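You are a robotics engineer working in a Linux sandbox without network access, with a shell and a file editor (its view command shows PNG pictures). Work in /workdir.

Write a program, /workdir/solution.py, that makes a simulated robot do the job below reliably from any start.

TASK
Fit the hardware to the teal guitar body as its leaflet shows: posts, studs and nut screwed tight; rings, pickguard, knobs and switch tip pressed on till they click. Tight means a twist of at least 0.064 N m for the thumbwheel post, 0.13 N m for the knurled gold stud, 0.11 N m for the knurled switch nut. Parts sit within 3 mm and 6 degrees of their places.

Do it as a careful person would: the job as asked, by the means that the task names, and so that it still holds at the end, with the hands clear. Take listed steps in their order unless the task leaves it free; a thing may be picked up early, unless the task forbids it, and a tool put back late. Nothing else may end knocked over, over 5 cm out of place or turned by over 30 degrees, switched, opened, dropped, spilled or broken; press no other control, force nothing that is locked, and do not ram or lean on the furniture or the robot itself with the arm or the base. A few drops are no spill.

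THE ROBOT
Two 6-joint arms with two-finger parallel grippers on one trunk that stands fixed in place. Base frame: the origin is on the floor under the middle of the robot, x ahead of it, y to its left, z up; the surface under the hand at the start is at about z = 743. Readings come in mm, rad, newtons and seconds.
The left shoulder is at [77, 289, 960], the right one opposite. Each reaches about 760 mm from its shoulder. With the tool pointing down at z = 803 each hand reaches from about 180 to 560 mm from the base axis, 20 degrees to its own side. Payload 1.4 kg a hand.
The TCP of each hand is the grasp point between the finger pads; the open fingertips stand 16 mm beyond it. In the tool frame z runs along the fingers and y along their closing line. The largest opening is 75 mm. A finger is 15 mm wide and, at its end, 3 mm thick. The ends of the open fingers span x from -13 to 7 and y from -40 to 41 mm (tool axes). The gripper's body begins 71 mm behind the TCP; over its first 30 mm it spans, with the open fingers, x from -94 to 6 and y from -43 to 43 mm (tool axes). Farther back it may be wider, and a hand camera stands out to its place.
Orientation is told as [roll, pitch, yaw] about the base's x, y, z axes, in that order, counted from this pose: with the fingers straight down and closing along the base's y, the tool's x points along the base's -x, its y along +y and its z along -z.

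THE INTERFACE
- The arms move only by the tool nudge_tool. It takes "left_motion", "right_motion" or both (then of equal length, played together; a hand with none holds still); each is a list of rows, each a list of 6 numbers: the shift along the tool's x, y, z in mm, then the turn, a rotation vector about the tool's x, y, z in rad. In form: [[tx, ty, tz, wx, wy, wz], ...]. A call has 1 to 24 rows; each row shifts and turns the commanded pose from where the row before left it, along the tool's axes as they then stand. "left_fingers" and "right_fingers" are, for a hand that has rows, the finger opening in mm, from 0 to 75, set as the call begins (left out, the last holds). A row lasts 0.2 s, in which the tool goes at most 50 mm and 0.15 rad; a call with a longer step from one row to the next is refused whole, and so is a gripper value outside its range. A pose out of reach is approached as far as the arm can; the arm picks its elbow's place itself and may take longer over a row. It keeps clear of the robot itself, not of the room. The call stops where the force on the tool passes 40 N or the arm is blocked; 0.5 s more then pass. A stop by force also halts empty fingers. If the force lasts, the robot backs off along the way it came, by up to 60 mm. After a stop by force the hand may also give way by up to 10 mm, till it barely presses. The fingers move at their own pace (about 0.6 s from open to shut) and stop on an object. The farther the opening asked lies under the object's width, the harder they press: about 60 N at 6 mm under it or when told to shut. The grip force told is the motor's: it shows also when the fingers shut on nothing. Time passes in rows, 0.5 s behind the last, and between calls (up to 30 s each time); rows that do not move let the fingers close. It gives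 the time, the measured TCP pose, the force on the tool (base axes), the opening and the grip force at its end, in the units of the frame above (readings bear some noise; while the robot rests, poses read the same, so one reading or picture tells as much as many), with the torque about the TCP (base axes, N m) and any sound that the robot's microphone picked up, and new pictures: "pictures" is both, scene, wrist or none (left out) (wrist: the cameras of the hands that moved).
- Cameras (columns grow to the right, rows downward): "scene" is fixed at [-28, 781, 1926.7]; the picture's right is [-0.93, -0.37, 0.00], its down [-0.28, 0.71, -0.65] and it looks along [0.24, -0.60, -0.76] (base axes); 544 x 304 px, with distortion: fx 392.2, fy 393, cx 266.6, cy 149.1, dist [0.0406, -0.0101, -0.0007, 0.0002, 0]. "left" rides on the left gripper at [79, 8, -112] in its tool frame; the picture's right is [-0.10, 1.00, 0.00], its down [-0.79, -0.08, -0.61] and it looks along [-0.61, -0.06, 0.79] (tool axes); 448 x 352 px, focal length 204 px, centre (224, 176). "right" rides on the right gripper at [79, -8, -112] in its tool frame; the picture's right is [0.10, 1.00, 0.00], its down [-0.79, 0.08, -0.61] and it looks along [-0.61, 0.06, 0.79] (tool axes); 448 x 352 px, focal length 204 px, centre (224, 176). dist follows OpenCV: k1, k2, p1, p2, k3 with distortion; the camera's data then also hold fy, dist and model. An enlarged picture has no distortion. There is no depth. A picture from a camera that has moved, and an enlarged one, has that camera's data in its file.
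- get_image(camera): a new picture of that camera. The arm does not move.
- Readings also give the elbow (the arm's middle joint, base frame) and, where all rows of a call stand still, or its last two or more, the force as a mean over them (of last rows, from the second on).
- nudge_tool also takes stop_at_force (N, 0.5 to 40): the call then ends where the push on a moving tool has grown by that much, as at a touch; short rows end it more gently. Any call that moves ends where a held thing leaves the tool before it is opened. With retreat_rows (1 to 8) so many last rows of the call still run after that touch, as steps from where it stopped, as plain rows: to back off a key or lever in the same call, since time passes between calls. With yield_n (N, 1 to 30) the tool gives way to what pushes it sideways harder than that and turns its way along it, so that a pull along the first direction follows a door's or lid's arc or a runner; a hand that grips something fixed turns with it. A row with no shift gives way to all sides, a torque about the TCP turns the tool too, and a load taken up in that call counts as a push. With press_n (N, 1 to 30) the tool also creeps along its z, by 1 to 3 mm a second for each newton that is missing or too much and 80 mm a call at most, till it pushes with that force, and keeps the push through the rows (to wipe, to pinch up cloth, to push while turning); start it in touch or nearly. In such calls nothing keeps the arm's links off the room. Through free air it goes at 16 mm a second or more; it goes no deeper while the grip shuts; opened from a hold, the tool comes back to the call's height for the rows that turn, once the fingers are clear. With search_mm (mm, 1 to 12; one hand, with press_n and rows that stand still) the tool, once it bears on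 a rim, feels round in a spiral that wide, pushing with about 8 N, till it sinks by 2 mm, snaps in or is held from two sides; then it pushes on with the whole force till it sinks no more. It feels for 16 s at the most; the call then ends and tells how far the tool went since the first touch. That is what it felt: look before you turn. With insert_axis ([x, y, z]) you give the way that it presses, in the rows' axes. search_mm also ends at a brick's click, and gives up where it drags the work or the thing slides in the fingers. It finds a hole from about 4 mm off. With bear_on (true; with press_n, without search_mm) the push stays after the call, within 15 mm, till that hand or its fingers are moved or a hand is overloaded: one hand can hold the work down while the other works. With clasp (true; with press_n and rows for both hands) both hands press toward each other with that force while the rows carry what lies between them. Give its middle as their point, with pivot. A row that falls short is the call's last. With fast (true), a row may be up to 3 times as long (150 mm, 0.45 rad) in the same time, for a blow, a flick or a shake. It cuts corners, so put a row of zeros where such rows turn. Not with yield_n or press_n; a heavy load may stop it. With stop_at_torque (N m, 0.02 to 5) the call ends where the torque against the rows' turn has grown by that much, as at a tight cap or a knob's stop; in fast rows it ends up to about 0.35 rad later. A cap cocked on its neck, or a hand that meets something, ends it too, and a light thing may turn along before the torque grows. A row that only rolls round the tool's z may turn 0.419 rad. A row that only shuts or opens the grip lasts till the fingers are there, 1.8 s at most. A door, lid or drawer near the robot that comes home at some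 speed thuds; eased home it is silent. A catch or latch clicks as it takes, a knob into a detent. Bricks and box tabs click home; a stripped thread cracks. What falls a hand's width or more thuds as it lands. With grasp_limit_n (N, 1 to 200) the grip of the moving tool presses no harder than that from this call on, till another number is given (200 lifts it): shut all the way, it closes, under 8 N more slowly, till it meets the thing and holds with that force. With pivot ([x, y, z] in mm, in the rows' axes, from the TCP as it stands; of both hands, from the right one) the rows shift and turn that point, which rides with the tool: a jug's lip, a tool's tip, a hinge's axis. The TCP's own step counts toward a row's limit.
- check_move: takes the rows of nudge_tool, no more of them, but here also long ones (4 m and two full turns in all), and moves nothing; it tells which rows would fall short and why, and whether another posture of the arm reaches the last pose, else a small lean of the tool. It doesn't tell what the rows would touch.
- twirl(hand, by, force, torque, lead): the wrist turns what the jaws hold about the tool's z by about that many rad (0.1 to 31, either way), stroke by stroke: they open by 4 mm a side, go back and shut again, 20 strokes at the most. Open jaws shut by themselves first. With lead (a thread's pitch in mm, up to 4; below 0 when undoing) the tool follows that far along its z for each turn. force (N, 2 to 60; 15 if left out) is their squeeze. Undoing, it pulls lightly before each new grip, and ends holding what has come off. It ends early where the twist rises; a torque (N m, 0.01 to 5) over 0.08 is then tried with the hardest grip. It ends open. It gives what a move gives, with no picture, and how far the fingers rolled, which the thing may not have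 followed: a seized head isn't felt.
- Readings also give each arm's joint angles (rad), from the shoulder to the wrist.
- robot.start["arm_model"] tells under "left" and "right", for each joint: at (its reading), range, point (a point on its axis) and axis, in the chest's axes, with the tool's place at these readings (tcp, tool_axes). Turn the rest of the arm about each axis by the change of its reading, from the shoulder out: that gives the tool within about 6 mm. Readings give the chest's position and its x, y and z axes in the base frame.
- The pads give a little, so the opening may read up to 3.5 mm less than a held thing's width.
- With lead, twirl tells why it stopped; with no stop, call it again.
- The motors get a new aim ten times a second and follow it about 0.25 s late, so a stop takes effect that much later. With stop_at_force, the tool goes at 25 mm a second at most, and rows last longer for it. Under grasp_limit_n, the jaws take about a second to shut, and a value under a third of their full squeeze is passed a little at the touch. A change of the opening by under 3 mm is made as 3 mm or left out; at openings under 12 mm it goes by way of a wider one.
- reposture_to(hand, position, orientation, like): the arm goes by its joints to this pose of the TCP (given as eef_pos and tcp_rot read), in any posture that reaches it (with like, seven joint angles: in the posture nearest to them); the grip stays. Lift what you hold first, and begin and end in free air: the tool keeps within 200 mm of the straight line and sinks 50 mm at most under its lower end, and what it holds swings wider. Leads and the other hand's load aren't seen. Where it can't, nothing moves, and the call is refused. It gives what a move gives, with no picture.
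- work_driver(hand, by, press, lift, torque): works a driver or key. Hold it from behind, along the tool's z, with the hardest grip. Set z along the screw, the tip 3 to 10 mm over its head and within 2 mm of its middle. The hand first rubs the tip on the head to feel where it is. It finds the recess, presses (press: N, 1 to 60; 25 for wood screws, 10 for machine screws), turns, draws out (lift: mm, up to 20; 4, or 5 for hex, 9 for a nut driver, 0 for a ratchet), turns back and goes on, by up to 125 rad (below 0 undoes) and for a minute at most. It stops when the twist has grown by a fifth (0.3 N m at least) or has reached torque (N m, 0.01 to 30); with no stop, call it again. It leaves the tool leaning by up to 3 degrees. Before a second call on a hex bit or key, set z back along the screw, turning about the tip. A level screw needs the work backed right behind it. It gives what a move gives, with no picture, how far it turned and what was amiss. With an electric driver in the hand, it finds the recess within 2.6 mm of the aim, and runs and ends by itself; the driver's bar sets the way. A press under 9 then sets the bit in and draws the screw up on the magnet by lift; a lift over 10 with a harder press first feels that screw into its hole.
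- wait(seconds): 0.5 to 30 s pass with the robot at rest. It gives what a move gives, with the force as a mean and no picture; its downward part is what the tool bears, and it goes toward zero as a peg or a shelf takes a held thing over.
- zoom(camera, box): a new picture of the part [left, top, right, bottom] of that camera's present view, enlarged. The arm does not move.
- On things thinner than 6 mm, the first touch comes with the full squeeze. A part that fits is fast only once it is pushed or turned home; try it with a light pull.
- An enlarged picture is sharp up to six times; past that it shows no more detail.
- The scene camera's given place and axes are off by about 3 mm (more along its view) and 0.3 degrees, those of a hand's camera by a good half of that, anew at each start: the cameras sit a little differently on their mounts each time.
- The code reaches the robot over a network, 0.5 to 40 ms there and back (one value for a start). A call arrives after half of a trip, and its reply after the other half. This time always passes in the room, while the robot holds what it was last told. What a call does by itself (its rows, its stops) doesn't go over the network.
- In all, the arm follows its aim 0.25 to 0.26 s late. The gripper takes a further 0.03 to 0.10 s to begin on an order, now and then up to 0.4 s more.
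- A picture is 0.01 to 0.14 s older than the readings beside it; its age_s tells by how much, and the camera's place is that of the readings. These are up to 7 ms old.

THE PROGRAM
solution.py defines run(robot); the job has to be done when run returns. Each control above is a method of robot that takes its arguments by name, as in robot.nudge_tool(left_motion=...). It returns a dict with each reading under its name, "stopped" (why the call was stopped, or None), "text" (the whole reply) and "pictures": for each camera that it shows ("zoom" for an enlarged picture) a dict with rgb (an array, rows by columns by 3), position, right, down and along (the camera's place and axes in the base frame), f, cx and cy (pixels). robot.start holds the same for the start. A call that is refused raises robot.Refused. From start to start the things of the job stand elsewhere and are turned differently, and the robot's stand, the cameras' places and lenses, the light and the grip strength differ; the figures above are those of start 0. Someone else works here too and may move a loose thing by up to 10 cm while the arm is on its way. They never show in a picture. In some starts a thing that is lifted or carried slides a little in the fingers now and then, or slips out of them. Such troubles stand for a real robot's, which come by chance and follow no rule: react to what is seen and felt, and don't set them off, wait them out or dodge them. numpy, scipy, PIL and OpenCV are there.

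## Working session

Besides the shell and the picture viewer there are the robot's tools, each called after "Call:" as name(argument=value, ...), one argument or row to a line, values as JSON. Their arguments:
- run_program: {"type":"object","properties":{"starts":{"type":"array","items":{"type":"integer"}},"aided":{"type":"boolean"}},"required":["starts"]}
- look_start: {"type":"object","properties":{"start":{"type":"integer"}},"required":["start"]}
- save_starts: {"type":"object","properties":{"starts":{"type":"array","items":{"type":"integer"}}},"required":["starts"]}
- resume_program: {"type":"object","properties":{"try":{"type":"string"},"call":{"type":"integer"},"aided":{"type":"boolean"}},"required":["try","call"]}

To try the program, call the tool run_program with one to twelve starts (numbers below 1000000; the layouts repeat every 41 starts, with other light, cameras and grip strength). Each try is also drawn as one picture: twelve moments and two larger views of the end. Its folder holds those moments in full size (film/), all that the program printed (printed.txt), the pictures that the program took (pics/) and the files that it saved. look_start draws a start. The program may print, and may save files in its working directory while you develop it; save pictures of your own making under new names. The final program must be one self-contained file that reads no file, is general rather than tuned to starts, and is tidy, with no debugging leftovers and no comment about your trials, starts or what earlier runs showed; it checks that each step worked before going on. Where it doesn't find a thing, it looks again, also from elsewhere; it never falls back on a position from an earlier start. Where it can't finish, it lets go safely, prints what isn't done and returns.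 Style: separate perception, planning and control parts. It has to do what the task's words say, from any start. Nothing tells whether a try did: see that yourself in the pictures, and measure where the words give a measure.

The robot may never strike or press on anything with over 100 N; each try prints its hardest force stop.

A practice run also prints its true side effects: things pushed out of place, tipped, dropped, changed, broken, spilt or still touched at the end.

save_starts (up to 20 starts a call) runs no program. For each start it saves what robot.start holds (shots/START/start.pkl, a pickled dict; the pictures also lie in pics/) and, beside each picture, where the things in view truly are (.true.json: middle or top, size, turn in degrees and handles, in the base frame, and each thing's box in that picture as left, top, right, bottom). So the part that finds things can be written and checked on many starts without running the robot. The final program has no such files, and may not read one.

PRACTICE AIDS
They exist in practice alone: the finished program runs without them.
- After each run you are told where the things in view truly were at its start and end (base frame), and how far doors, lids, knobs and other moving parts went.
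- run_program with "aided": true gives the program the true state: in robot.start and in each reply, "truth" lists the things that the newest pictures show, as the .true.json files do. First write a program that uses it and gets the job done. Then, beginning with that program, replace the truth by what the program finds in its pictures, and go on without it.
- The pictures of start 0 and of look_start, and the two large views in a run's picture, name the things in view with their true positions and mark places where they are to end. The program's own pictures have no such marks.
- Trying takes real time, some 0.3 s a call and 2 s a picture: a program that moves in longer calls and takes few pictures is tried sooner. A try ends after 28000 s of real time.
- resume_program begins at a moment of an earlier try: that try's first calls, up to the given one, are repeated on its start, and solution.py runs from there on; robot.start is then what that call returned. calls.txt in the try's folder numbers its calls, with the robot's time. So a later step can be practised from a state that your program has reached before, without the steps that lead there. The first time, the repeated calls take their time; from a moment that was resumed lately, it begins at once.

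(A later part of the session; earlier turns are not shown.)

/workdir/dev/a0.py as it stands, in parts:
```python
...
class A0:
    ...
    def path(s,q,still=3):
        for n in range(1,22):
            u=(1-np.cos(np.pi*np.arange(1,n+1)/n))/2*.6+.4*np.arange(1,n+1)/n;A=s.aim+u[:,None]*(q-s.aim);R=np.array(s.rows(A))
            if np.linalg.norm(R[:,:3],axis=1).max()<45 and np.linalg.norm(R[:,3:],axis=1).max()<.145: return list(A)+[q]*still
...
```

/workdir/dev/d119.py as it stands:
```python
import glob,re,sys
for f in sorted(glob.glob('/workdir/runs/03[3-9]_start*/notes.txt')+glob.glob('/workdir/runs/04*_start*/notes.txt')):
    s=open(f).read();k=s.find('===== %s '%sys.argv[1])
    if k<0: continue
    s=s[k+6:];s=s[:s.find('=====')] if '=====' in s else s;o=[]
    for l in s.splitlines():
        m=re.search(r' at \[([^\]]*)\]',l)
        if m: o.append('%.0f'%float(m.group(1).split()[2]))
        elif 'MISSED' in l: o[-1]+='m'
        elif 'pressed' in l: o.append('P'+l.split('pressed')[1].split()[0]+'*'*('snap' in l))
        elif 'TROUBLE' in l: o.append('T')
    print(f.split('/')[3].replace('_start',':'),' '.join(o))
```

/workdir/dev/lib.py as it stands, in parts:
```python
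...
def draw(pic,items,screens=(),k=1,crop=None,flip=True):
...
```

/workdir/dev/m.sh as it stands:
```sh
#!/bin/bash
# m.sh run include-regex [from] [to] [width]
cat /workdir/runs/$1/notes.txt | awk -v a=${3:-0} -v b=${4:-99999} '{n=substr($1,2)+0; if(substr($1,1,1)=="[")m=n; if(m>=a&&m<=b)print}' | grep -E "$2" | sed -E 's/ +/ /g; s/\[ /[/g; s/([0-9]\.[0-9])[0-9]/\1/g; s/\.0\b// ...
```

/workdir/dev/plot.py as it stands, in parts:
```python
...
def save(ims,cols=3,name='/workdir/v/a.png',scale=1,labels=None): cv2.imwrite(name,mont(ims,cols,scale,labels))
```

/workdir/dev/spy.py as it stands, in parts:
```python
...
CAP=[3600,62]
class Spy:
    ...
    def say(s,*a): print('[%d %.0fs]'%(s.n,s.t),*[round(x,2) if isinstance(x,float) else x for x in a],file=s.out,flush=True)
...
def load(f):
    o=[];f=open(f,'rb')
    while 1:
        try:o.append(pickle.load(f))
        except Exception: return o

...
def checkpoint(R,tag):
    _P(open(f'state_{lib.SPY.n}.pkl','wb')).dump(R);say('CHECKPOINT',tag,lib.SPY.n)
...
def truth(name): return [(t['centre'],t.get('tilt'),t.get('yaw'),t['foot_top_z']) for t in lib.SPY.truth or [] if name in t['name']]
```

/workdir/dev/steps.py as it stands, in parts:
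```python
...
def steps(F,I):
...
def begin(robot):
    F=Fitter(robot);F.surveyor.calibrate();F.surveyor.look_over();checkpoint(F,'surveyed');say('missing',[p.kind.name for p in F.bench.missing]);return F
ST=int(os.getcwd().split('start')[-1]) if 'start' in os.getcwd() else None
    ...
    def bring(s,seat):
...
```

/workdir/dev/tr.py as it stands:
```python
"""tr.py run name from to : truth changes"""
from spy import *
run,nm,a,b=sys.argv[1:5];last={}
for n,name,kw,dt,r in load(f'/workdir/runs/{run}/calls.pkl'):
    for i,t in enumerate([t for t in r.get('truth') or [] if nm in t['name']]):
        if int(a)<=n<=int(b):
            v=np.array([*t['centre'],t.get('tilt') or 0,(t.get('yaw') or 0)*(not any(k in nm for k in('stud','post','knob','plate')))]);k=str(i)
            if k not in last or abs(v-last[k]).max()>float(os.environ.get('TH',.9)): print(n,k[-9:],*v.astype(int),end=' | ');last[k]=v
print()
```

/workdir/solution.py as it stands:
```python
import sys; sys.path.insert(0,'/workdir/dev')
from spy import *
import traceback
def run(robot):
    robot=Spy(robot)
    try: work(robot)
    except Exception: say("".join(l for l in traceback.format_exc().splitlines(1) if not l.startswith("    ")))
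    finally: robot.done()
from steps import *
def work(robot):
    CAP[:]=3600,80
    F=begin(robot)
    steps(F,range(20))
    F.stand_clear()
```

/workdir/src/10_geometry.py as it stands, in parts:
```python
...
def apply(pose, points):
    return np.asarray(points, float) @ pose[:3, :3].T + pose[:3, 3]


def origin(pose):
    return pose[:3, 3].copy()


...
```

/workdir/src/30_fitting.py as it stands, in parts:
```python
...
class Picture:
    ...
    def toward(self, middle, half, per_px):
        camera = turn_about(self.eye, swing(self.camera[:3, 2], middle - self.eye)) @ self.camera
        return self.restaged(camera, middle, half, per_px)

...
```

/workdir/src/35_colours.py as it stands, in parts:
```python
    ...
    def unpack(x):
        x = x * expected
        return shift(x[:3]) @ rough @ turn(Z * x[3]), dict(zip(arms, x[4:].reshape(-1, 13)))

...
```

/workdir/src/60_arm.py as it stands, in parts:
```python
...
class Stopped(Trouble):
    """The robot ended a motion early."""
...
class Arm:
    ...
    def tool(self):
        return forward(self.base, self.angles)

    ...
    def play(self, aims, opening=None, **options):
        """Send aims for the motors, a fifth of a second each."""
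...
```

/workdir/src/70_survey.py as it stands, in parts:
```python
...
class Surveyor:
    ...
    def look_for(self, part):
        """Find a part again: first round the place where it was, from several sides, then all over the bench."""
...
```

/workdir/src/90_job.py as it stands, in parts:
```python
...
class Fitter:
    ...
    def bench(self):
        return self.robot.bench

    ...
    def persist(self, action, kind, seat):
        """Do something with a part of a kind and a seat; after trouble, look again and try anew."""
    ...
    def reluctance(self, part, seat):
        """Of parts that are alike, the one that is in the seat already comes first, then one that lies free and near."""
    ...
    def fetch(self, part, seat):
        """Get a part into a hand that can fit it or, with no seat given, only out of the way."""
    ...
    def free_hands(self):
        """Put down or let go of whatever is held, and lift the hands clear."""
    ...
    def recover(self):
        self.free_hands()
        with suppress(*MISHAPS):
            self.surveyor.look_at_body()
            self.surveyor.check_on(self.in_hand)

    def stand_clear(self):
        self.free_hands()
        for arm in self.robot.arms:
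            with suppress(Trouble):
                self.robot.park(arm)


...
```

```bash
cd /workdir/dev; cat >> steps.py <<'E'
def drop_loop(F,I,times=2,seed=0):
    """practice only: fetch a part, let it fall on the way, and fetch it again"""
    rng=np.random.default_rng(ST+seed);S=lib.SPY
    for i in I:
        kind,seat=STEPS[i];say('=====',i,kind.name);part=min((p for p in F.bench.parts if p.kind is kind and p.seat is None),key=lambda p:F.reluctance(p,seat))
        F.reluctance=lambda p,s:0 if p is part else 1e9;F.check_tailpiece=lambda:0
        def get(p,seat):
            F.in_hand=p
            if p.pose is None: F.surveyor.look_for(p)
            return F.fetch(p,seat)
        try:
            for k in range(times+1):
                n=S.n;h=F.persist(get,kind,seat);arm=h.arm
                if k: say('REGAINED',kind.name,S.n-n)
                if k==times: F.free_hands();break
                f=arm.follow
                def follow(path,*a,**kw):
                    del arm.follow
                    f(path[:int(len(path)*rng.uniform(.15,.9))+1],rest=0);say('DROP',kind.name,origin(arm.tool@arm.grip))
                    arm.play([arm.aim],arm.width+6);arm.play([arm.aim],0);raise Stopped('test drop')
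                arm.follow=follow
                with suppress(Trouble): h.bring(seat)
                arm.__dict__.pop('follow',None);F.recover();say('LIES',[(np.round(t[0]),t[1]) for t in truth(kind.name.split()[-1])])
        except Trouble as e: say('FAILED',e)
        except SystemError: raise
        except Exception:
            import traceback;say('CRASH',''.join(l for l in traceback.format_exc().splitlines(1) if not l.startswith('    ')));F.free_hands()
        del F.reluctance,F.check_tailpiece;checkpoint(F,'done %d'%i)
E
cd ..; cat dev/head.txt - > solution.py <<'E'
from steps import *
def work(robot):
    CAP[:]=3000,42
    F=begin(robot)
    A={29:[6,7,8,9,10,11,17,18,19],42:[17,18,19],44:[17,18,19],61:[17,18,19]}
    B={29:[5,3],42:[6,5,3,7],44:[7,0,2,8],61:[8,13,9,6],45:[5,6,18,2],46:[3,7,19,5],47:[0,8,17,12],49:[2,15,6,3],50:[12,5,7,0],51:[18,9,8,13],52:[19,2,6,15],53:[17,3,7,5]}
    steps(F,A.get(ST,[]))
    drop_loop(F,B[ST],3)
    F.stand_clear()
E
```

```text
(no output)
```

Call:
run_program(
  starts=[29,42,44,61,45,46,47,49,50,51,52,53],
  aided=true,
)

```text
start 29: the program ran to its end; ended at 1365 s after 1135 calls; force stops 0; side effects: none; picture: runs/040_start29/film.png
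truly, at the start (base frame, mm): cream humbucker middle [325.0, -577.0, 751.0], turned 149.0 degrees; silver humbucker middle [326.0, -427.0, 751.0], turned -94.0 degrees; black humbucker middle [414.0, -473.0, 751.0], turned -94.0 degrees; saddle bridge middle [676.0, 127.0, 746.0], turned 178.0 degrees; gold tailpiece middle [603.0, 173.0, 747.0], turned 9.0 degrees; round switch plate middle [536.0, -623.0, 741.0], turned -65.0 degrees; thumbwheel post middle [677.0, 297.0, 755.0], turned -84.0 degrees; thumbwheel post middle [356.0, 261.0, 755.0], turned -109.0 degrees; knurled gold stud middle [344.0, 348.0, 753.0], turned -4.0 degrees; knurled gold stud middle [386.0, 144.0, 753.0], turned 129.0 degrees; pickup ring middle [767.0, -471.0, 744.0], turned -145.0 degrees; pickup ring middle [518.0, -444.0, 744.0], turned -170.0 degrees; pickup ring middle [427.0, -569.0, 744.0], turned -64.0 degrees; cream pickguard middle [586.0, -465.0, 755.0], turned -90.0 degrees; amber volume knob middle [390.0, 369.0, 748.0], turned 63.0 degrees; amber volume knob middle [628.0, 327.0, 748.0], turned 177.0 degrees
truly, at the end (base frame, mm): cream humbucker middle [470.0, -232.0, 784.0], turned 90.0 degrees; silver humbucker middle [470.0, -176.0, 784.0], turned -89.0 degrees; black humbucker middle [470.0, -120.0, 784.0], turned -90.0 degrees; saddle bridge middle [322.0, 123.0, 746.0], turned -121.0 degrees; gold tailpiece middle [564.0, 154.0, 747.0], turned 49.0 degrees; round switch plate middle [554.0, -292.0, 786.0], turned -139.0 degrees; thumbwheel post middle [677.0, 297.0, 755.0], turned -84.0 degrees; knurled gold stud middle [415.0, 143.0, 748.0], turned 37.0 degrees; pickup ring middle [470.0, -232.0, 789.0], turned -90.0 degrees; pickup ring middle [470.0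, -120.0, 789.0], turned -90.0 degrees; pickup ring middle [470.0, -176.0, 789.0], turned -90.0 degrees; cream pickguard middle [586.0, -465.0, 755.0], turned -90.0 degrees; amber volume knob middle [628.0, 327.0, 748.0], turned 177.0 degrees; black tone knob middle [446.0, 133.0, 748.0], turned -73.0 degrees; teal guitar body middle [469.0, -146.0, 778.0], turned -90.0 degrees; guitar body leaflet middle [771.0, -164.0, 873.0], turned -89.0 degrees

start 42: the program ran to its end; ended at 1244 s after 842 calls; force stops 0; side effects: none; picture: runs/040_start42/film.png
truly, at the start (base frame, mm): cream humbucker middle [285.0, -396.0, 751.0], turned -24.0 degrees; silver humbucker middle [223.0, -523.0, 751.0], turned -93.0 degrees; black humbucker middle [209.0, -427.0, 751.0], turned 23.0 degrees; saddle bridge middle [438.0, 449.0, 746.0], turned -37.0 degrees; gold tailpiece middle [509.0, 235.0, 747.0], turned -4.0 degrees; round switch plate middle [331.0, -551.0, 741.0], turned 112.0 degrees; thumbwheel post middle [645.0, 172.0, 755.0], turned 111.0 degrees; thumbwheel post middle [574.0, 322.0, 755.0], turned -165.0 degrees; knurled gold stud middle [556.0, 190.0, 753.0], turned 143.0 degrees; knurled gold stud middle [200.0, 314.0, 753.0], turned -143.0 degrees; pickup ring middle [383.0, -381.0, 744.0], turned -89.0 degrees; pickup ring middle [336.0, -484.0, 744.0], turned -80.0 degrees; pickup ring middle [620.0, -440.0, 744.0], turned -59.0 degrees; cream pickguard middle [483.0, -435.0, 755.0], turned -92.0 degrees; amber volume knob middle [493.0, 350.0, 748.0], turned -143.0 degrees; amber volume knob middle [229.0, 249.0, 748.0], turned 37.0 degrees
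truly, at the end (base frame, mm): cream humbucker middle [285.0, -396.0, 751.0], turned -24.0 degrees; silver humbucker middle [239.0, -511.0, 751.0], turned -94.0 degrees; black humbucker middle [468.0, -18.0, 796.0], turned -122.0 degrees; saddle bridge middle [304.0, 257.0, 746.0], turned 178.0 degrees; gold tailpiece middle [509.0, 235.0, 747.0], turned -4.0 degrees; round switch plate middle [454.0, -241.0, 786.0], turned -89.0 degrees; thumbwheel post middle [645.0, 172.0, 755.0], turned 111.0 degrees; thumbwheel post middle [574.0, 322.0, 755.0], turned -165.0 degrees; knurled gold stud middle [455.0, 305.0, 753.0], turned -61.0 degrees; knurled gold stud middle [200.0, 314.0, 753.0], turned -143.0 degrees; pickup ring middle [383.0, -381.0, 744.0], turned -89.0 degrees; pickup ring middle [336.0, -484.0, 744.0], turned -80.0 degrees; pickup ring middle [620.0, -440.0, 744.0], turned -59.0 degrees; cream pickguard middle [483.0, -435.0, 755.0], turned -92.0 degrees; amber volume knob middle [493.0, 350.0, 748.0], turned -143.0 degrees; amber volume knob middle [229.0, 249.0, 748.0], turned 37.0 degrees
Trying again: the fingers missed the switch plate.

start 44: the program ran to its end; ended at 988 s after 802 calls; force stops 0; side effects: none; picture: runs/040_start44/film.png
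truly, at the start (base frame, mm): cream humbucker middle [367.0, -425.0, 751.0], turned -159.0 degrees; silver humbucker middle [328.0, -274.0, 751.0], turned -164.0 degrees; black humbucker middle [352.0, -349.0, 751.0], turned -86.0 degrees; saddle bridge middle [390.0, 349.0, 746.0], turned 168.0 degrees; gold tailpiece middle [621.0, 333.0, 747.0], turned 13.0 degrees; round switch plate middle [514.0, -428.0, 741.0], turned 80.0 degrees; thumbwheel post middle [433.0, 309.0, 755.0], turned 36.0 degrees; thumbwheel post middle [437.0, 369.0, 748.0], turned -149.0 degrees; knurled gold stud middle [743.0, 290.0, 753.0], turned 179.0 degrees; knurled gold stud middle [520.0, 325.0, 753.0], turned -50.0 degrees; pickup ring middle [697.0, -297.0, 744.0], turned 161.0 degrees; pickup ring middle [471.0, -305.0, 744.0], turned 143.0 degrees; pickup ring middle [530.0, -451.0, 746.0], turned -171.0 degrees; cream pickguard middle [580.0, -311.0, 755.0], turned -92.0 degrees; amber volume knob middle [330.0, 303.0, 748.0], turned 110.0 degrees; amber volume knob middle [709.0, 340.0, 748.0], turned -143.0 degrees
truly, at the end (base frame, mm): cream humbucker middle [367.0, -425.0, 751.0], turned -159.0 degrees; silver humbucker middle [405.0, -171.0, 773.0], turned -39.0 degrees; black humbucker middle [352.0, -349.0, 751.0], turned -86.0 degrees; saddle bridge middle [367.0, 418.0, 746.0], turned 169.0 degrees; gold tailpiece middle [621.0, 333.0, 747.0], turned 13.0 degrees; round switch plate middle [556.0, -141.0, 786.0], turned -96.0 degrees; thumbwheel post middle [433.0, 309.0, 755.0], turned 36.0 degrees; thumbwheel post middle [437.0, 369.0, 748.0], turned -149.0 degrees; knurled gold stud middle [743.0, 290.0, 753.0], turned 179.0 degrees; knurled gold stud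 middle [520.0, 325.0, 753.0], turned -50.0 degrees; pickup ring middle [697.0, -297.0, 744.0], turned 161.0 degrees; pickup ring middle [471.0, -305.0, 744.0], turned 143.0 degrees; pickup ring middle [322.0, 392.0, 744.0], turned 2.0 degrees; cream pickguard middle [580.0, -311.0, 755.0], turned -92.0 degrees; amber volume knob middle [330.0, 303.0, 748.0], turned 110.0 degrees; amber volume knob middle [709.0, 340.0, 748.0], turned -143.0 degrees
Trying again: the pickup ring cannot be put there as it is held.

start 61: the program ran to its end; ended at 829 s after 630 calls; force stops 0; side effects: none; picture: runs/040_start61/film.png
truly, at the start (base frame, mm): cream humbucker middle [376.0, -530.0, 751.0], turned 52.0 degrees; silver humbucker middle [294.0, -500.0, 751.0], turned 7.0 degrees; black humbucker middle [368.0, -438.0, 751.0], turned -38.0 degrees; saddle bridge middle [576.0, 210.0, 746.0], turned 154.0 degrees; gold tailpiece middle [678.0, 178.0, 747.0], turned -83.0 degrees; round switch plate middle [517.0, -345.0, 741.0], turned 7.0 degrees; thumbwheel post middle [435.0, 317.0, 755.0], turned -162.0 degrees; thumbwheel post middle [559.0, 280.0, 755.0], turned 46.0 degrees; knurled gold stud middle [620.0, 292.0, 753.0], turned -89.0 degrees; knurled gold stud middle [315.0, 250.0, 753.0], turned -20.0 degrees; pickup ring middle [694.0, -486.0, 744.0], turned -135.0 degrees; pickup ring middle [493.0, -415.0, 744.0], turned -87.0 degrees; pickup ring middle [499.0, -515.0, 744.0], turned -148.0 degrees; cream pickguard middle [584.0, -415.0, 755.0], turned -95.0 degrees; amber volume knob middle [458.0, 427.0, 748.0], turned 120.0 degrees; amber volume knob middle [366.0, 327.0, 748.0], turned -139.0 degrees
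truly, at the end (base frame, mm): cream humbucker middle [461.0, -303.0, 777.0], turned 11.0 degrees; black humbucker middle [368.0, -438.0, 751.0], turned -38.0 degrees; saddle bridge middle [576.0, 210.0, 746.0], turned 154.0 degrees; gold tailpiece middle [678.0, 178.0, 747.0], turned -83.0 degrees; round switch plate middle [555.0, -242.0, 786.0], turned -141.0 degrees; thumbwheel post middle [435.0, 317.0, 755.0], turned -162.0 degrees; thumbwheel post middle [559.0, 280.0, 755.0], turned 46.0 degrees; knurled gold stud middle [620.0, 292.0, 753.0], turned -89.0 degrees; knurled gold stud middle [315.0, 250.0, 753.0], turned -20.0 degrees; pickup ring middle [694.0, -486.0, 744.0], turned -135.0 degrees; pickup ring middle [493.0, -415.0, 744.0], turned -87.0 degrees; pickup ring middle [499.0, -515.0, 744.0], turned -148.0 degrees; cream pickguard middle [584.0, -415.0, 755.0], turned -95.0 degrees; amber volume knob middle [458.0, 427.0, 748.0], turned 120.0 degrees; amber volume knob middle [366.0, 327.0, 748.0], turned -139.0 degrees; black tone knob middle [353.0, 205.0, 748.0], turned 24.0 degrees
Trying again: the cream humbucker is not where it was.

start 45: the program ran to its end; ended at 1062 s after 688 calls; force stops 0; side effects: none; picture: runs/040_start45/film.png
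truly, at the start (base frame, mm): cream humbucker middle [276.0, -596.0, 751.0], turned -176.0 degrees; silver humbucker middle [275.0, -392.0, 751.0], turned 87.0 degrees; black humbucker middle [299.0, -502.0, 751.0], turned -56.0 degrees; saddle bridge middle [320.0, 284.0, 746.0], turned 73.0 degrees; gold tailpiece middle [558.0, 189.0, 747.0], turned 101.0 degrees; round switch plate middle [646.0, -556.0, 741.0], turned 149.0 degrees; thumbwheel post middle [604.0, 105.0, 755.0], turned 96.0 degrees; thumbwheel post middle [478.0, 159.0, 755.0], turned 27.0 degrees; knurled gold stud middle [392.0, 362.0, 753.0], turned 88.0 degrees; knurled gold stud middle [334.0, 201.0, 753.0], turned 66.0 degrees; pickup ring middle [428.0, -428.0, 744.0], turned -97.0 degrees; pickup ring middle [433.0, -511.0, 744.0], turned -85.0 degrees; pickup ring middle [394.0, -587.0, 744.0], turned 101.0 degrees; cream pickguard middle [545.0, -467.0, 755.0], turned -90.0 degrees; amber volume knob middle [759.0, 118.0, 748.0], turned -143.0 degrees; amber volume knob middle [524.0, 301.0, 748.0], turned -159.0 degrees
truly, at the end (base frame, mm): cream humbucker middle [276.0, -596.0, 751.0], turned -176.0 degrees; silver humbucker middle [275.0, -392.0, 751.0], turned 87.0 degrees; black humbucker middle [325.0, -528.0, 758.0], turned 44.0 degrees; saddle bridge middle [286.0, 142.0, 746.0], turned 61.0 degrees; gold tailpiece middle [558.0, 189.0, 747.0], turned 101.0 degrees; round switch plate middle [646.0, -556.0, 741.0], turned 149.0 degrees; thumbwheel post middle [478.0, 159.0, 755.0], turned 27.0 degrees; knurled gold stud middle [392.0, 362.0, 753.0], turned 88.0 degrees; knurled gold stud middle [334.0, 201.0, 753.0], turned 66.0 degrees; pickup ring middle [428.0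, -428.0, 744.0], turned -97.0 degrees; pickup ring middle [433.0, -511.0, 744.0], turned -85.0 degrees; pickup ring middle [394.0, -587.0, 744.0], turned 101.0 degrees; cream pickguard middle [545.0, -467.0, 755.0], turned -90.0 degrees; amber volume knob middle [759.0, 118.0, 748.0], turned -143.0 degrees; amber volume knob middle [524.0, 301.0, 748.0], turned -159.0 degrees; black tone knob middle [321.0, 346.0, 748.0], turned 8.0 degrees
Trying again: a pose is out of the left arm's reach.
Trying again: the black humbucker is not where it was.
Trying again: the black humbucker is not where it was.
Trying again: the black humbucker is not where it was.
Trying again: the black humbucker is not where it was.

start 46: the program ran to its end; ended at 1204 s after 626 calls; force stops 0; side effects: none; picture: runs/040_start46/film.png
truly, at the start (base frame, mm): cream humbucker middle [264.0, -410.0, 751.0], turned -88.0 degrees; silver humbucker middle [229.0, -262.0, 751.0], turned -99.0 degrees; black humbucker middle [232.0, -336.0, 751.0], turned -101.0 degrees; saddle bridge middle [534.0, 341.0, 746.0], turned 4.0 degrees; gold tailpiece middle [661.0, 331.0, 747.0], turned 17.0 degrees; round switch plate middle [623.0, -274.0, 741.0], turned -34.0 degrees; thumbwheel post middle [468.0, 333.0, 755.0], turned -131.0 degrees; thumbwheel post middle [265.0, 500.0, 755.0], turned 126.0 degrees; knurled gold stud middle [423.0, 355.0, 753.0], turned 34.0 degrees; knurled gold stud middle [301.0, 445.0, 753.0], turned -105.0 degrees; pickup ring middle [335.0, -260.0, 744.0], turned -91.0 degrees; pickup ring middle [361.0, -350.0, 744.0], turned -179.0 degrees; pickup ring middle [395.0, -461.0, 744.0], turned -77.0 degrees; cream pickguard middle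 [486.0, -315.0, 755.0], turned -90.0 degrees; amber volume knob middle [211.0, 309.0, 748.0], turned 98.0 degrees; amber volume knob middle [213.0, 454.0, 748.0], turned -161.0 degrees
truly, at the end (base frame, mm): cream humbucker middle [264.0, -410.0, 751.0], turned -88.0 degrees; silver humbucker middle [468.0, 84.0, 796.0], turned 179.0 degrees; black humbucker middle [232.0, -336.0, 751.0], turned -101.0 degrees; saddle bridge middle [534.0, 341.0, 746.0], turned 4.0 degrees; gold tailpiece middle [661.0, 331.0, 747.0], turned 17.0 degrees; round switch plate middle [623.0, -274.0, 741.0], turned -34.0 degrees; thumbwheel post middle [468.0, 333.0, 755.0], turned -131.0 degrees; thumbwheel post middle [265.0, 500.0, 755.0], turned 126.0 degrees; knurled gold stud middle [433.0, 129.0, 798.0], turned -42.0 degrees; knurled gold stud middle [301.0, 445.0, 753.0], turned -105.0 degrees; pickup ring middle [335.0, -260.0, 744.0], turned -91.0 degrees; pickup ring middle [361.0, -350.0, 744.0], turned -179.0 degrees; pickup ring middle [395.0, -461.0, 744.0], turned -77.0 degrees; cream pickguard middle [486.0, -315.0, 755.0], turned -90.0 degrees; amber volume knob middle [211.0, 309.0, 748.0], turned 98.0 degrees; amber volume knob middle [213.0, 454.0, 748.0], turned -161.0 degrees
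Trying again: the gold stud is not where it was.
Trying again: the gold stud is not where it was.
Trying again: the gold stud is not where it was.
Trying again: the gold stud is not where it was.
Trying again: the gold stud is not where it was.
Trying again: the gold stud is not where it was.

start 47: the program ran to its end; ended at 720 s after 579 calls; force stops 0; side effects: none; picture: runs/040_start47/film.png
truly, at the start (base frame, mm): cream humbucker middle [236.0, -646.0, 751.0], turned -81.0 degrees; silver humbucker middle [215.0, -501.0, 751.0], turned 50.0 degrees; black humbucker middle [323.0, -544.0, 751.0], turned -96.0 degrees; saddle bridge middle [443.0, 276.0, 746.0], turned 59.0 degrees; gold tailpiece middle [487.0, 103.0, 747.0], turned -35.0 degrees; round switch plate middle [529.0, -529.0, 745.0], turned 24.0 degrees; thumbwheel post middle [303.0, 62.0, 755.0], turned -166.0 degrees; thumbwheel post middle [216.0, 177.0, 755.0], turned -3.0 degrees; knurled gold stud middle [316.0, 245.0, 753.0], turned -26.0 degrees; knurled gold stud middle [353.0, 154.0, 753.0], turned 15.0 degrees; pickup ring middle [368.0, -472.0, 744.0], turned -96.0 degrees; pickup ring middle [592.0, -543.0, 744.0], turned 172.0 degrees; pickup ring middle [344.0, -632.0, 744.0], turned -98.0 degrees; cream pickguard middle [486.0, -515.0, 755.0], turned -90.0 degrees; amber volume knob middle [345.0, 53.0, 748.0], turned -5.0 degrees; amber volume knob middle [265.0, 138.0, 748.0], turned 80.0 degrees
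truly, at the end (base frame, mm): cream humbucker middle [274.0, -465.0, 751.0], turned -2.0 degrees; silver humbucker middle [215.0, -501.0, 751.0], turned 50.0 degrees; black humbucker middle [323.0, -544.0, 751.0], turned -96.0 degrees; saddle bridge middle [443.0, 276.0, 746.0], turned 59.0 degrees; gold tailpiece middle [487.0, 103.0, 747.0], turned -35.0 degrees; round switch plate middle [450.0, -370.0, 786.0], turned 90.0 degrees; thumbwheel post middle [465.0, -143.0, 800.0], turned 18.0 degrees; thumbwheel post middle [216.0, 177.0, 755.0], turned -3.0 degrees; knurled gold stud middle [316.0, 245.0, 753.0], turned -26.0 degrees; knurled gold stud middle [353.0, 154.0, 753.0], turned 15.0 degrees; pickup ring middle [378.0, -474.0, 744.0], turned -97.0 degrees; pickup ring middle [592.0, -543.0, 744.0], turned 172.0 degrees; pickup ring middle [344.0, -632.0, 744.0], turned -98.0 degrees; cream pickguard middle [291.0, -257.0, 794.0], turned -78.0 degrees; amber volume knob middle [345.0, 53.0, 748.0], turned -5.0 degrees; amber volume knob middle [265.0, 138.0, 748.0], turned 80.0 degrees
Trying again: it is not clear how the switch plate sits in the fingers.

start 49: the program ran to its end; ended at 1100 s after 695 calls; force stops 0; side effects: none; picture: runs/040_start49/film.png
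truly, at the start (base frame, mm): cream humbucker middle [625.0, -502.0, 751.0], turned -162.0 degrees; silver humbucker middle [348.0, -414.0, 751.0], turned 101.0 degrees; black humbucker middle [307.0, -496.0, 751.0], turned 129.0 degrees; saddle bridge middle [389.0, 187.0, 746.0], turned 176.0 degrees; gold tailpiece middle [736.0, 89.0, 747.0], turned 47.0 degrees; round switch plate middle [578.0, -417.0, 745.0], turned -155.0 degrees; thumbwheel post middle [497.0, 118.0, 755.0], turned -161.0 degrees; thumbwheel post middle [642.0, 76.0, 755.0], turned 172.0 degrees; knurled gold stud middle [260.0, 201.0, 753.0], turned -153.0 degrees; knurled gold stud middle [386.0, 357.0, 753.0], turned -126.0 degrees; pickup ring middle [448.0, -408.0, 744.0], turned 97.0 degrees; pickup ring middle [447.0, -509.0, 744.0], turned 28.0 degrees; pickup ring middle [335.0, -590.0, 744.0], turned -105.0 degrees; cream pickguard middle [536.0, -465.0, 755.0], turned -90.0 degrees; amber volume knob middle [335.0, 139.0, 748.0], turned -106.0 degrees; amber volume knob middle [326.0, 283.0, 748.0], turned -59.0 degrees
truly, at the end (base frame, mm): cream humbucker middle [625.0, -502.0, 751.0], turned -162.0 degrees; silver humbucker middle [348.0, -414.0, 751.0], turned 101.0 degrees; black humbucker middle [274.0, 133.0, 751.0], turned -121.0 degrees; saddle bridge middle [389.0, 187.0, 746.0], turned 177.0 degrees; gold tailpiece middle [431.0, -1.0, 792.0], turned 81.0 degrees; round switch plate middle [578.0, -417.0, 745.0], turned -155.0 degrees; thumbwheel post middle [497.0, 118.0, 755.0], turned -161.0 degrees; thumbwheel post middle [642.0, 76.0, 755.0], turned 172.0 degrees; knurled gold stud middle [351.0, 10.0, 798.0], turned -60.0 degrees; knurled gold stud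 middle [386.0, 357.0, 753.0], turned -126.0 degrees; pickup ring middle [448.0, -408.0, 744.0], turned 97.0 degrees; pickup ring middle [447.0, -509.0, 744.0], turned 28.0 degrees; pickup ring middle [335.0, -590.0, 744.0], turned -105.0 degrees; cream pickguard middle [536.0, -465.0, 755.0], turned -90.0 degrees; amber volume knob middle [344.0, -84.0, 793.0], turned 90.0 degrees; amber volume knob middle [326.0, 283.0, 748.0], turned -59.0 degrees
Trying again: the fingers missed the gold stud.

start 50: the program ran to its end; ended at 748 s after 619 calls; force stops 0; side effects: none; picture: runs/040_start50/film.png
truly, at the start (base frame, mm): cream humbucker middle [362.0, -646.0, 751.0], turned -83.0 degrees; silver humbucker middle [329.0, -469.0, 751.0], turned -108.0 degrees; black humbucker middle [353.0, -570.0, 751.0], turned -110.0 degrees; saddle bridge middle [599.0, 160.0, 746.0], turned -4.0 degrees; gold tailpiece middle [688.0, 92.0, 747.0], turned -112.0 degrees; round switch plate middle [627.0, -584.0, 746.0], turned 147.0 degrees; thumbwheel post middle [683.0, 262.0, 755.0], turned -153.0 degrees; knurled gold stud middle [556.0, 75.0, 753.0], turned 158.0 degrees; knurled gold stud middle [363.0, 75.0, 753.0], turned 13.0 degrees; pickup ring middle [474.0, -487.0, 744.0], turned -81.0 degrees; pickup ring middle [712.0, -631.0, 744.0], turned 145.0 degrees; pickup ring middle [487.0, -611.0, 744.0], turned 82.0 degrees; cream pickguard middle [586.0, -518.0, 755.0], turned -95.0 degrees; amber volume knob middle [583.0, 307.0, 748.0], turned -14.0 degrees; amber volume knob middle [331.0, 186.0, 748.0], turned 46.0 degrees; black tone knob middle [522.0, 336.0, 748.0], turned 6.0 degrees
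truly, at the end (base frame, mm): cream humbucker middle [362.0, -646.0, 751.0], turned -83.0 degrees; silver humbucker middle [362.0, -485.0, 751.0], turned -179.0 degrees; black humbucker middle [353.0, -570.0, 751.0], turned -110.0 degrees; saddle bridge middle [316.0, 117.0, 746.0], turned -119.0 degrees; gold tailpiece middle [688.0, 92.0, 747.0], turned -112.0 degrees; round switch plate middle [627.0, -584.0, 746.0], turned 147.0 degrees; thumbwheel post middle [392.0, -133.0, 800.0], turned 117.0 degrees; thumbwheel post middle [683.0, 262.0, 755.0], turned -153.0 degrees; knurled gold stud middle [556.0, 75.0, 753.0], turned 158.0 degrees; knurled gold stud middle [363.0, 75.0, 753.0], turned 13.0 degrees; pickup ring middle [474.0, -487.0, 744.0], turned -81.0 degrees; pickup ring middle [712.0, -631.0, 744.0], turned 145.0 degrees; pickup ring middle [487.0, -611.0, 744.0], turned 82.0 degrees; cream pickguard middle [398.0, -256.0, 794.0], turned -90.0 degrees; amber volume knob middle [583.0, 307.0, 748.0], turned -14.0 degrees; amber volume knob middle [331.0, 186.0, 748.0], turned 46.0 degrees

start 51: the program ran to its end; ended at 1137 s after 681 calls; force stops 0; side effects: none; picture: runs/040_start51/film.png
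truly, at the start (base frame, mm): cream humbucker middle [238.0, -530.0, 751.0], turned 32.0 degrees; silver humbucker middle [231.0, -369.0, 751.0], turned -102.0 degrees; black humbucker middle [261.0, -433.0, 751.0], turned 94.0 degrees; saddle bridge middle [313.0, 171.0, 746.0], turned 101.0 degrees; gold tailpiece middle [524.0, 216.0, 747.0], turned -6.0 degrees; round switch plate middle [307.0, -515.0, 741.0], turned 175.0 degrees; thumbwheel post middle [573.0, 218.0, 755.0], turned 121.0 degrees; thumbwheel post middle [585.0, 283.0, 755.0], turned 44.0 degrees; knurled gold stud middle [476.0, 167.0, 753.0], turned 29.0 degrees; knurled gold stud middle [460.0, 218.0, 753.0], turned -27.0 degrees; pickup ring middle [363.0, -380.0, 744.0], turned -88.0 degrees; pickup ring middle [391.0, -447.0, 744.0], turned -90.0 degrees; pickup ring middle [648.0, -384.0, 744.0], turned 168.0 degrees; cream pickguard middle [494.0, -411.0, 755.0], turned -95.0 degrees; amber volume knob middle [623.0, 181.0, 748.0], turned 137.0 degrees; amber volume knob middle [473.0, 329.0, 748.0], turned -137.0 degrees
truly, at the end (base frame, mm): cream humbucker middle [380.0, -375.0, 751.0], turned -1.0 degrees; silver humbucker middle [231.0, -369.0, 751.0], turned -102.0 degrees; black humbucker middle [261.0, -433.0, 751.0], turned 94.0 degrees; saddle bridge middle [313.0, 171.0, 746.0], turned 101.0 degrees; gold tailpiece middle [524.0, 216.0, 747.0], turned -6.0 degrees; round switch plate middle [307.0, -515.0, 741.0], turned 175.0 degrees; thumbwheel post middle [573.0, 218.0, 755.0], turned 121.0 degrees; knurled gold stud middle [476.0, 167.0, 753.0], turned 29.0 degrees; knurled gold stud middle [460.0, 218.0, 753.0], turned -27.0 degrees; pickup ring middle [379.0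, -81.0, 789.0], turned 91.0 degrees; pickup ring middle [391.0, -447.0, 744.0], turned -90.0 degrees; pickup ring middle [648.0, -384.0, 744.0], turned 168.0 degrees; cream pickguard middle [494.0, -411.0, 755.0], turned -95.0 degrees; amber volume knob middle [623.0, 181.0, 748.0], turned 137.0 degrees; amber volume knob middle [473.0, 329.0, 748.0], turned -137.0 degrees; black tone knob middle [421.0, 420.0, 748.0], turned 74.0 degrees
Trying again: the black knob is not where it was.
Trying again: the black knob is not where it was.

start 52: the program ran to its end; ended at 1034 s after 610 calls; force stops 0; side effects: none; picture: runs/040_start52/film.png
truly, at the start (base frame, mm): cream humbucker middle [258.0, -636.0, 751.0], turned 51.0 degrees; silver humbucker middle [199.0, -441.0, 751.0], turned -91.0 degrees; black humbucker middle [273.0, -501.0, 751.0], turned -96.0 degrees; saddle bridge middle [364.0, 275.0, 746.0], turned 75.0 degrees; gold tailpiece middle [638.0, 145.0, 747.0], turned 107.0 degrees; round switch plate middle [203.0, -500.0, 741.0], turned 174.0 degrees; thumbwheel post middle [438.0, 155.0, 748.0], turned -95.0 degrees; thumbwheel post middle [227.0, 173.0, 755.0], turned 80.0 degrees; knurled gold stud middle [276.0, 300.0, 753.0], turned 101.0 degrees; knurled gold stud middle [328.0, 93.0, 753.0], turned -149.0 degrees; pickup ring middle [374.0, -485.0, 744.0], turned -96.0 degrees; pickup ring middle [388.0, -596.0, 744.0], turned -25.0 degrees; pickup ring middle [605.0, -484.0, 744.0], turned -4.0 degrees; cream pickguard middle [492.0, -516.0, 755.0], turned -84.0 degrees; amber volume knob middle [489.0, 200.0, 748.0], turned -179.0 degrees; amber volume knob middle [241.0, 258.0, 748.0], turned -95.0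 degrees
truly, at the end (base frame, mm): cream humbucker middle [258.0, -636.0, 751.0], turned 51.0 degrees; silver humbucker middle [199.0, -441.0, 751.0], turned -91.0 degrees; black humbucker middle [467.0, -114.0, 796.0], turned -151.0 degrees; saddle bridge middle [364.0, 275.0, 746.0], turned 75.0 degrees; gold tailpiece middle [371.0, -92.0, 794.0], turned 91.0 degrees; round switch plate middle [203.0, -500.0, 741.0], turned 174.0 degrees; thumbwheel post middle [438.0, 155.0, 748.0], turned -95.0 degrees; thumbwheel post middle [227.0, 173.0, 755.0], turned 80.0 degrees; knurled gold stud middle [276.0, 300.0, 753.0], turned 101.0 degrees; knurled gold stud middle [328.0, 93.0, 753.0], turned -149.0 degrees; pickup ring middle [374.0, -485.0, 744.0], turned -96.0 degrees; pickup ring middle [388.0, -596.0, 744.0], turned -25.0 degrees; pickup ring middle [605.0, -484.0, 744.0], turned -4.0 degrees; cream pickguard middle [492.0, -516.0, 755.0], turned -84.0 degrees; amber volume knob middle [461.0, 198.0, 752.0], turned -179.0 degrees; amber volume knob middle [241.0, 258.0, 748.0], turned -95.0 degrees
Trying again: the black humbucker is not where it was.
Trying again: the amber knob is not where it was.

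start 53: the program ran to its end; ended at 1017 s after 751 calls; force stops 0; side effects: none; picture: runs/040_start53/film.png
truly, at the start (base frame, mm): cream humbucker middle [285.0, -481.0, 751.0], turned 161.0 degrees; silver humbucker middle [286.0, -317.0, 751.0], turned -61.0 degrees; black humbucker middle [317.0, -405.0, 751.0], turned -95.0 degrees; saddle bridge middle [542.0, 286.0, 746.0], turned 171.0 degrees; gold tailpiece middle [665.0, 275.0, 747.0], turned 36.0 degrees; round switch plate middle [440.0, -450.0, 748.0], turned 68.0 degrees; thumbwheel post middle [361.0, 299.0, 755.0], turned -134.0 degrees; thumbwheel post middle [510.0, 204.0, 755.0], turned -23.0 degrees; knurled gold stud middle [487.0, 412.0, 753.0], turned 13.0 degrees; knurled gold stud middle [421.0, 392.0, 753.0], turned -165.0 degrees; pickup ring middle [405.0, -325.0, 744.0], turned -93.0 degrees; pickup ring middle [425.0, -396.0, 744.0], turned -90.0 degrees; pickup ring middle [418.0, -497.0, 744.0], turned 168.0 degrees; cream pickguard middle [545.0, -359.0, 755.0], turned -90.0 degrees; amber volume knob middle [647.0, 381.0, 748.0], turned 153.0 degrees; amber volume knob middle [354.0, 382.0, 748.0], turned 13.0 degrees
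truly, at the end (base frame, mm): cream humbucker middle [285.0, -481.0, 751.0], turned 161.0 degrees; silver humbucker middle [281.0, -327.0, 751.0], turned 180.0 degrees; black humbucker middle [317.0, -405.0, 751.0], turned -95.0 degrees; saddle bridge middle [537.0, 212.0, 746.0], turned 126.0 degrees; gold tailpiece middle [665.0, 275.0, 747.0], turned 36.0 degrees; round switch plate middle [501.0, -222.0, 786.0], turned -19.0 degrees; thumbwheel post middle [361.0, 299.0, 755.0], turned -134.0 degrees; thumbwheel post middle [498.0, 230.0, 748.0], turned 55.0 degrees; knurled gold stud middle [487.0, 412.0, 753.0], turned 13.0 degrees; knurled gold stud middle [303.0, 374.0, 753.0], turned 161.0 degrees; pickup ring middle [405.0, -325.0, 744.0], turned -93.0 degrees; pickup ring middle [425.0, -395.0, 744.0], turned -89.0 degrees; pickup ring middle [418.0, -497.0, 744.0], turned 168.0 degrees; cream pickguard middle [545.0, -359.0, 755.0], turned -90.0 degrees; amber volume knob middle [647.0, 381.0, 748.0], turned 153.0 degrees; amber volume knob middle [354.0, 382.0, 748.0], turned 13.0 degrees
Trying again: the thumbwheel post is not where it was.
```

```bash
cd /workdir/dev; python d119.py 19 | tail -4 | cut -c1-200; cat > d128.py <<'E'
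import glob,re,sys
for f in sorted(glob.glob(f'/workdir/runs/{sys.argv[1]}_start*/notes.txt')):
    o=[]
    for l in open(f):
        m=re.match(r'\[(\d+) \d+s\] (=====|DROP|REGAINED|TROUBLE|FAILED|CRASH|Traceback)(.*)',l)
        if m:
            n,w,r=m.groups();o.append({'=====':'| '+r.split()[-1][:5] if r.split() else '','DROP':'D'+n,'REGAINED':'ok','TROUBLE':'t'+n,'FAILED':'FAIL','CRASH':'CRASH','Traceback':'END'+n}[w])
    print(f.split('/')[3][9:],*o)
E
python d128.py 040
```

```text
040:44 24 14 16 11m 9 9 P4 8 P16* 2 2
040:46 
040:52 
040:61 23 15 15 10 11 P4 9 P16* 1 1
29 | humbu | humbu | humbu | ring | ring | ring | plate | nut | tip | bridg D953 ok D982 ok D1008 ok | stud D1064 ok D1115 END1136
42 | plate t139 | nut | tip | humbu D477 ok D498 ok D521 ok | bridg D568 ok D593 ok D618 ok | stud D673 ok D698 ok D727 ok | humbu END843
44 | plate t155 | nut | tip | humbu D576 ok D617 ok D673 END803
45 | bridg D143 t163 ok D250 ok D287 ok | humbu D337 ok D392 t447 t493 t508 t571 END689
46 | stud D143 t208 t226 t243 t259 t276 t295 ok D350 ok D371 ok | humbu D411 ok D439 ok D493 ok | tip D569 ok D598 END627
47 | post D148 ok D173 ok D201 ok | humbu D272 ok ok D314 ok | plate t360 D393 ok D417 ok D442 ok | pickg D495 ok D526 ok D554 ok
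49 | tailp D186 ok D226 ok D261 ok | knob D307 ok D334 ok D361 ok | humbu D407 ok D428 ok D448 ok | stud D493 t539 ok D615 ok ok
50 | pickg D164 ok D193 ok D214 ok | bridg D331 ok D354 ok D376 ok | humbu D426 ok D458 ok D479 ok | post D523 ok D562 ok D588 ok
51 | nut D169 ok D194 ok D215 ok | ring D259 ok D292 ok D312 ok | humbu D371 ok D392 ok D413 ok | knob D460 ok D504 t536 t562 ok D657 END682
52 | tip D169 ok D190 ok D213 ok | tailp D267 ok D298 ok D327 ok | humbu D366 t412 ok D455 ok D476 ok | knob D529 t567 END611
53 | plate D143 ok D168 ok D198 ok | stud D267 ok D297 ok D322 ok | humbu D422 ok D446 ok D466 ok | bridg ok D581 t608 END752
61 | plate | nut | tip | humbu D478 t609 END631
```

```bash
cd /workdir/dev; cat > b.sh <<'E'
#!/bin/bash
# b.sh run from to : brief story
./m.sh $1 "TROUBLE|plan|drag|>>|closed|assigned|DROP|LIES" $2 $3 400 | grep -v "total inf" | sed -E 's/ [0-9]+s\]/]/; s/plan [a-z]+ ?[a-z]* n [0-9]+ total/plan/; s/ mins.*//; s/\[\(.*//; s/([0-9]{2,})\.[0-9]+/\1/g; s/ to [0-9]+ / to /' | awk '{k=$2; if(k==p&&(k=="plan"||k=="drag")){l=$0}else{if(l)print l;l=$0};p=k}END{print l}' | cut -c1-${4:-135}
E
chmod +x b.sh; echo 45; ./b.sh 040_start45 392 700; TH=4 python tr.py 040_start45 "black hum" 392 700 | head -c 600; echo; echo 61; ./b.sh 040_start61 478 700;  TH=4 python tr.py 040_start61 "cream hum" 478 700 | head -c 600; echo; echo 44;  ./b.sh 040_start44 673 900; TH=4 python tr.py 040_start44 "silver hum" 673 900 | head -c 700
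```

```text
45
[392] DROP black humbucker [416 -143 804]
[435] assigned black humbucker 0.7 [416 -134 789] 0.5
[435] LIES 
[438] plan 7.8 pick 7.7 put 0.1 right w 37 tilt 0.1 0 side -0.5 0 lean 0.5 0 from [415 -141 781] to [416 -127 772]
[447] TROUBLE the black humbucker is not where it was 
[489] assigned black humbucker 0.6 [417 -128 795. ] 1.5
[489] plan 17 pick 5.8 put 6.1 right w 69 tilt -0.5 0.9 side 0 0 lean 1.5 0 from [418 -139 794 ] to [518. -72. 785]
[493] TROUBLE the black humbucker is not where it was 
[502] plan 34 pick 9.9 put 3.8 left w 37 tilt 1.1 -0.9 side 0 0 lean 3 1.1 from [414 -126 794] to [260 204 774]
[508] TROUBLE the black humbucker is not where it was 
[553] assigned black humbucker 0.6 [407 -128 809] 1.5
[565] plan 35 pick 9 put 3.4 left w 69 tilt 0.6 -0.4 side 0 0 lean 2.9 1.8 from [414 -126 797 ] to [272 219 768]
[571] TROUBLE the black humbucker is not where it was 
[591] assigned black humbucker 0.7 [407 -126 808 ] 1.6
[595] plan 30 pick 8.1 put 3.3 right w 69 tilt 0.3 -0.4 side 0 0 lean 1.7 0.8 from [415 -113 807] to [311 -528. 758. ]
[605] closed 68 32 75 [-2.3 -0.9 3.3 ]
[619] plan 31 pick 4.4 put 3.8 right w 69 tilt 0.6 -0.5 side 0 0 lean 3.1 1.8 from [525 -69 808] to [316 -529 768]
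[626] closed 68 32 75 [0.3 -0 0]
[640] plan 16 pick 5.8 put 6.7 right w 69 tilt -0.5 0.9 side -0.1 0 lean 1.5 0 from [303 -546 755] to [270. -500. 740]
[653] closed 69 32 75 [0.9 0.3 0.2]
[667] plan 31 pick 4.5 put 3.8 right w 69 tilt 0.7 -0.5 side -0 0 lean 3.1 1.8 from [270 -505 764] to [316 -529 768]
[673] closed 68 32 75 [0.2 0.8 1.4]
[687] plan 15 pick 5 put 6.7 right w 69 tilt -0.6 0.9 side -0 0 lean 1.5 0 from [301 -543 754] to [270. -500. 740]
392 0 420 -136 816 6 -89 | 393 0 420 -128 792 31 -90 | 441 0 421 -124 794 61 -90 | 442 0 420 -119 791 90 -89 | 444 0 420 -119 791 90 4 | 445 0 420 -119 791 90 -90 | 605 0 420 -119 792 90 -12 | 606 0 421 -120 803 91 30 | 608 0 461 -91 828 137 -170 | 609 0 522 -65 804 177 -148 | 612 0 525 -64 798 176 -148 | 627 0 521 -66 807 178 -148 | 629 0 455 -379 828 135 -158 | 630 0 322 -528 780 109 -133 | 633 0 327 -530 766 110 -133 | 636 0 326 -530 758 90 40 | 653 0 326 -531 758 90 165 | 654 0 328 -530 772 91 -147 | 656 0 275 -472 808 121 95 | 657 0 288 -489 764 173 62 | 660 0 289 -491 754 174 61 | 661 0 
61
[478] DROP cream humbucker [450 -299. 802]
[603] assigned thumbwheel post 0.9 [440 320 755] 0
[603] assigned thumbwheel post 0.8 [565 282 753] 0
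[603] assigned tailpiece 0.9 [683 181 742] 0
[603] assigned gold stud 0.9 [626 293 749 ] 0
[603] assigned gold stud 0.9 [322 252 750] 0
[603] assigned bridge 0.9 [582 209 745] 0
[603] assigned black humbucker 0.8 [372 -445 748] 0
[603] assigned silver humbucker 0.8 [297 -507 750] 0
[603] assigned pickup ring 1 [504 -519 745] 0
[603] assigned pickup ring 1 [498 -419 744] 0
[603] assigned pickup ring 0.9 [700 -491 744] 0
[603] assigned pickguard 1.1 [590 -420 755] 0
[603] assigned black knob 0.8 [359 205 745] 0
[603] assigned black knob 0.7 [571 422 746] 0
[603] assigned amber knob 0.9 [372 330 747] 0
[603] assigned cream humbucker 0.5 [587 -317 754] 1.3
[603] LIES 
[606] plan 26 pick 3.9 put 3.3 right w 69 tilt 0.1 -0.4 side -0 0 lean 1.4 0.8 from [578 -325 750] to [412. -365 757]
[609] TROUBLE the cream humbucker is not where it was 
478 0 446 -295 816 1 37 | 479 0 461 -303 777 57 11 | 

44
[673] DROP silver humbucker [413 -193 803]
[802] assigned thumbwheel post 0.9 [433 305 756] 0
[802] assigned tailpiece 0.9 [621 327 745] 0
[802] assigned gold stud 0.9 [744 281 750] 0
[802] assigned gold stud 0.8 [521 321 750] 0
[802] assigned bridge 0.9 [368 416 745] 0
[802] assigned black humbucker 0.9 [339 -355 749] 0
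[802] assigned cream humbucker 0.9 [352 -432 751] 0
[802] assigned pickup ring 1 [459 -311 743] 0
[802] assigned pickup ring 1 [684 -307 741] 0
[802] assigned pickup ring 1 [322 392 743] 0
[802] assigned pickguard 1.1 [570 -321 755] 0
[802] assigned black knob 0.8 [409 502 745] 0
[802] assigned amber knob 1 [708 334 746] 0
[802] assigned amber knob 0.8 [328 303 746] 0
[802] assigned thumbwheel post 0.6 [437 368 748] 2
[802] assigned silver humbucker 0.5 [371 705 751] 3
[802] assigned black knob 0.5 [604 -223 752 ] 1.8
[802] LIES 
[802] plan 32 pick 5.4 put 3.4 left w 69 tilt 0.6 -0.4 side 0 0 lean 3 1.8 from [371 706 762] to [327 512 768]
673 0 422 -189 817 2 -72 | 674 0 405 -171 773 42 -39 | 
```

```bash
cd /workdir/dev; cat > d129.py <<'E'
from d104 import *; from plot import *
ims=[];lab=[]
for run,n,c in (('040_start61',478,(466,-306,777)),('040_start44',673,(397,-176,773)),('040_start45',392,(416,-134,790))):
    P=load(f'/workdir/runs/{run}/pics.pkl')
    for d in [d for d in P if d['n']>n and d['tag']=='again'][:3]:
        p=unpack(d['pic']).toward(np.array(c,float),90,.5);ims.append(draw(p,[],k=1));lab.append(str(d['n']))
    d=[d for d in P if d['n']>n and d['tag']=='part'][0];ims.append(draw(unpack(d['pic']).toward(np.array(c,float),90,.5),[],k=1));lab.append(str(d['n']))
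for n in (489,595,640,687):
    d=[d for d in P if d['n']>=n and d['tag']=='part'][0];sh=KINDS[d['kind']].shape
    ims.append(draw(unpack(d['pic']).toward(apply(d['pose'],sh.middle),54,.3),[(sh,d['pose'])],k=1));lab.append(str(d['n']))
save(ims,4,labels=lab)
E
python d129.py 2>&1 | tail -3
```

```text
(no output)
```

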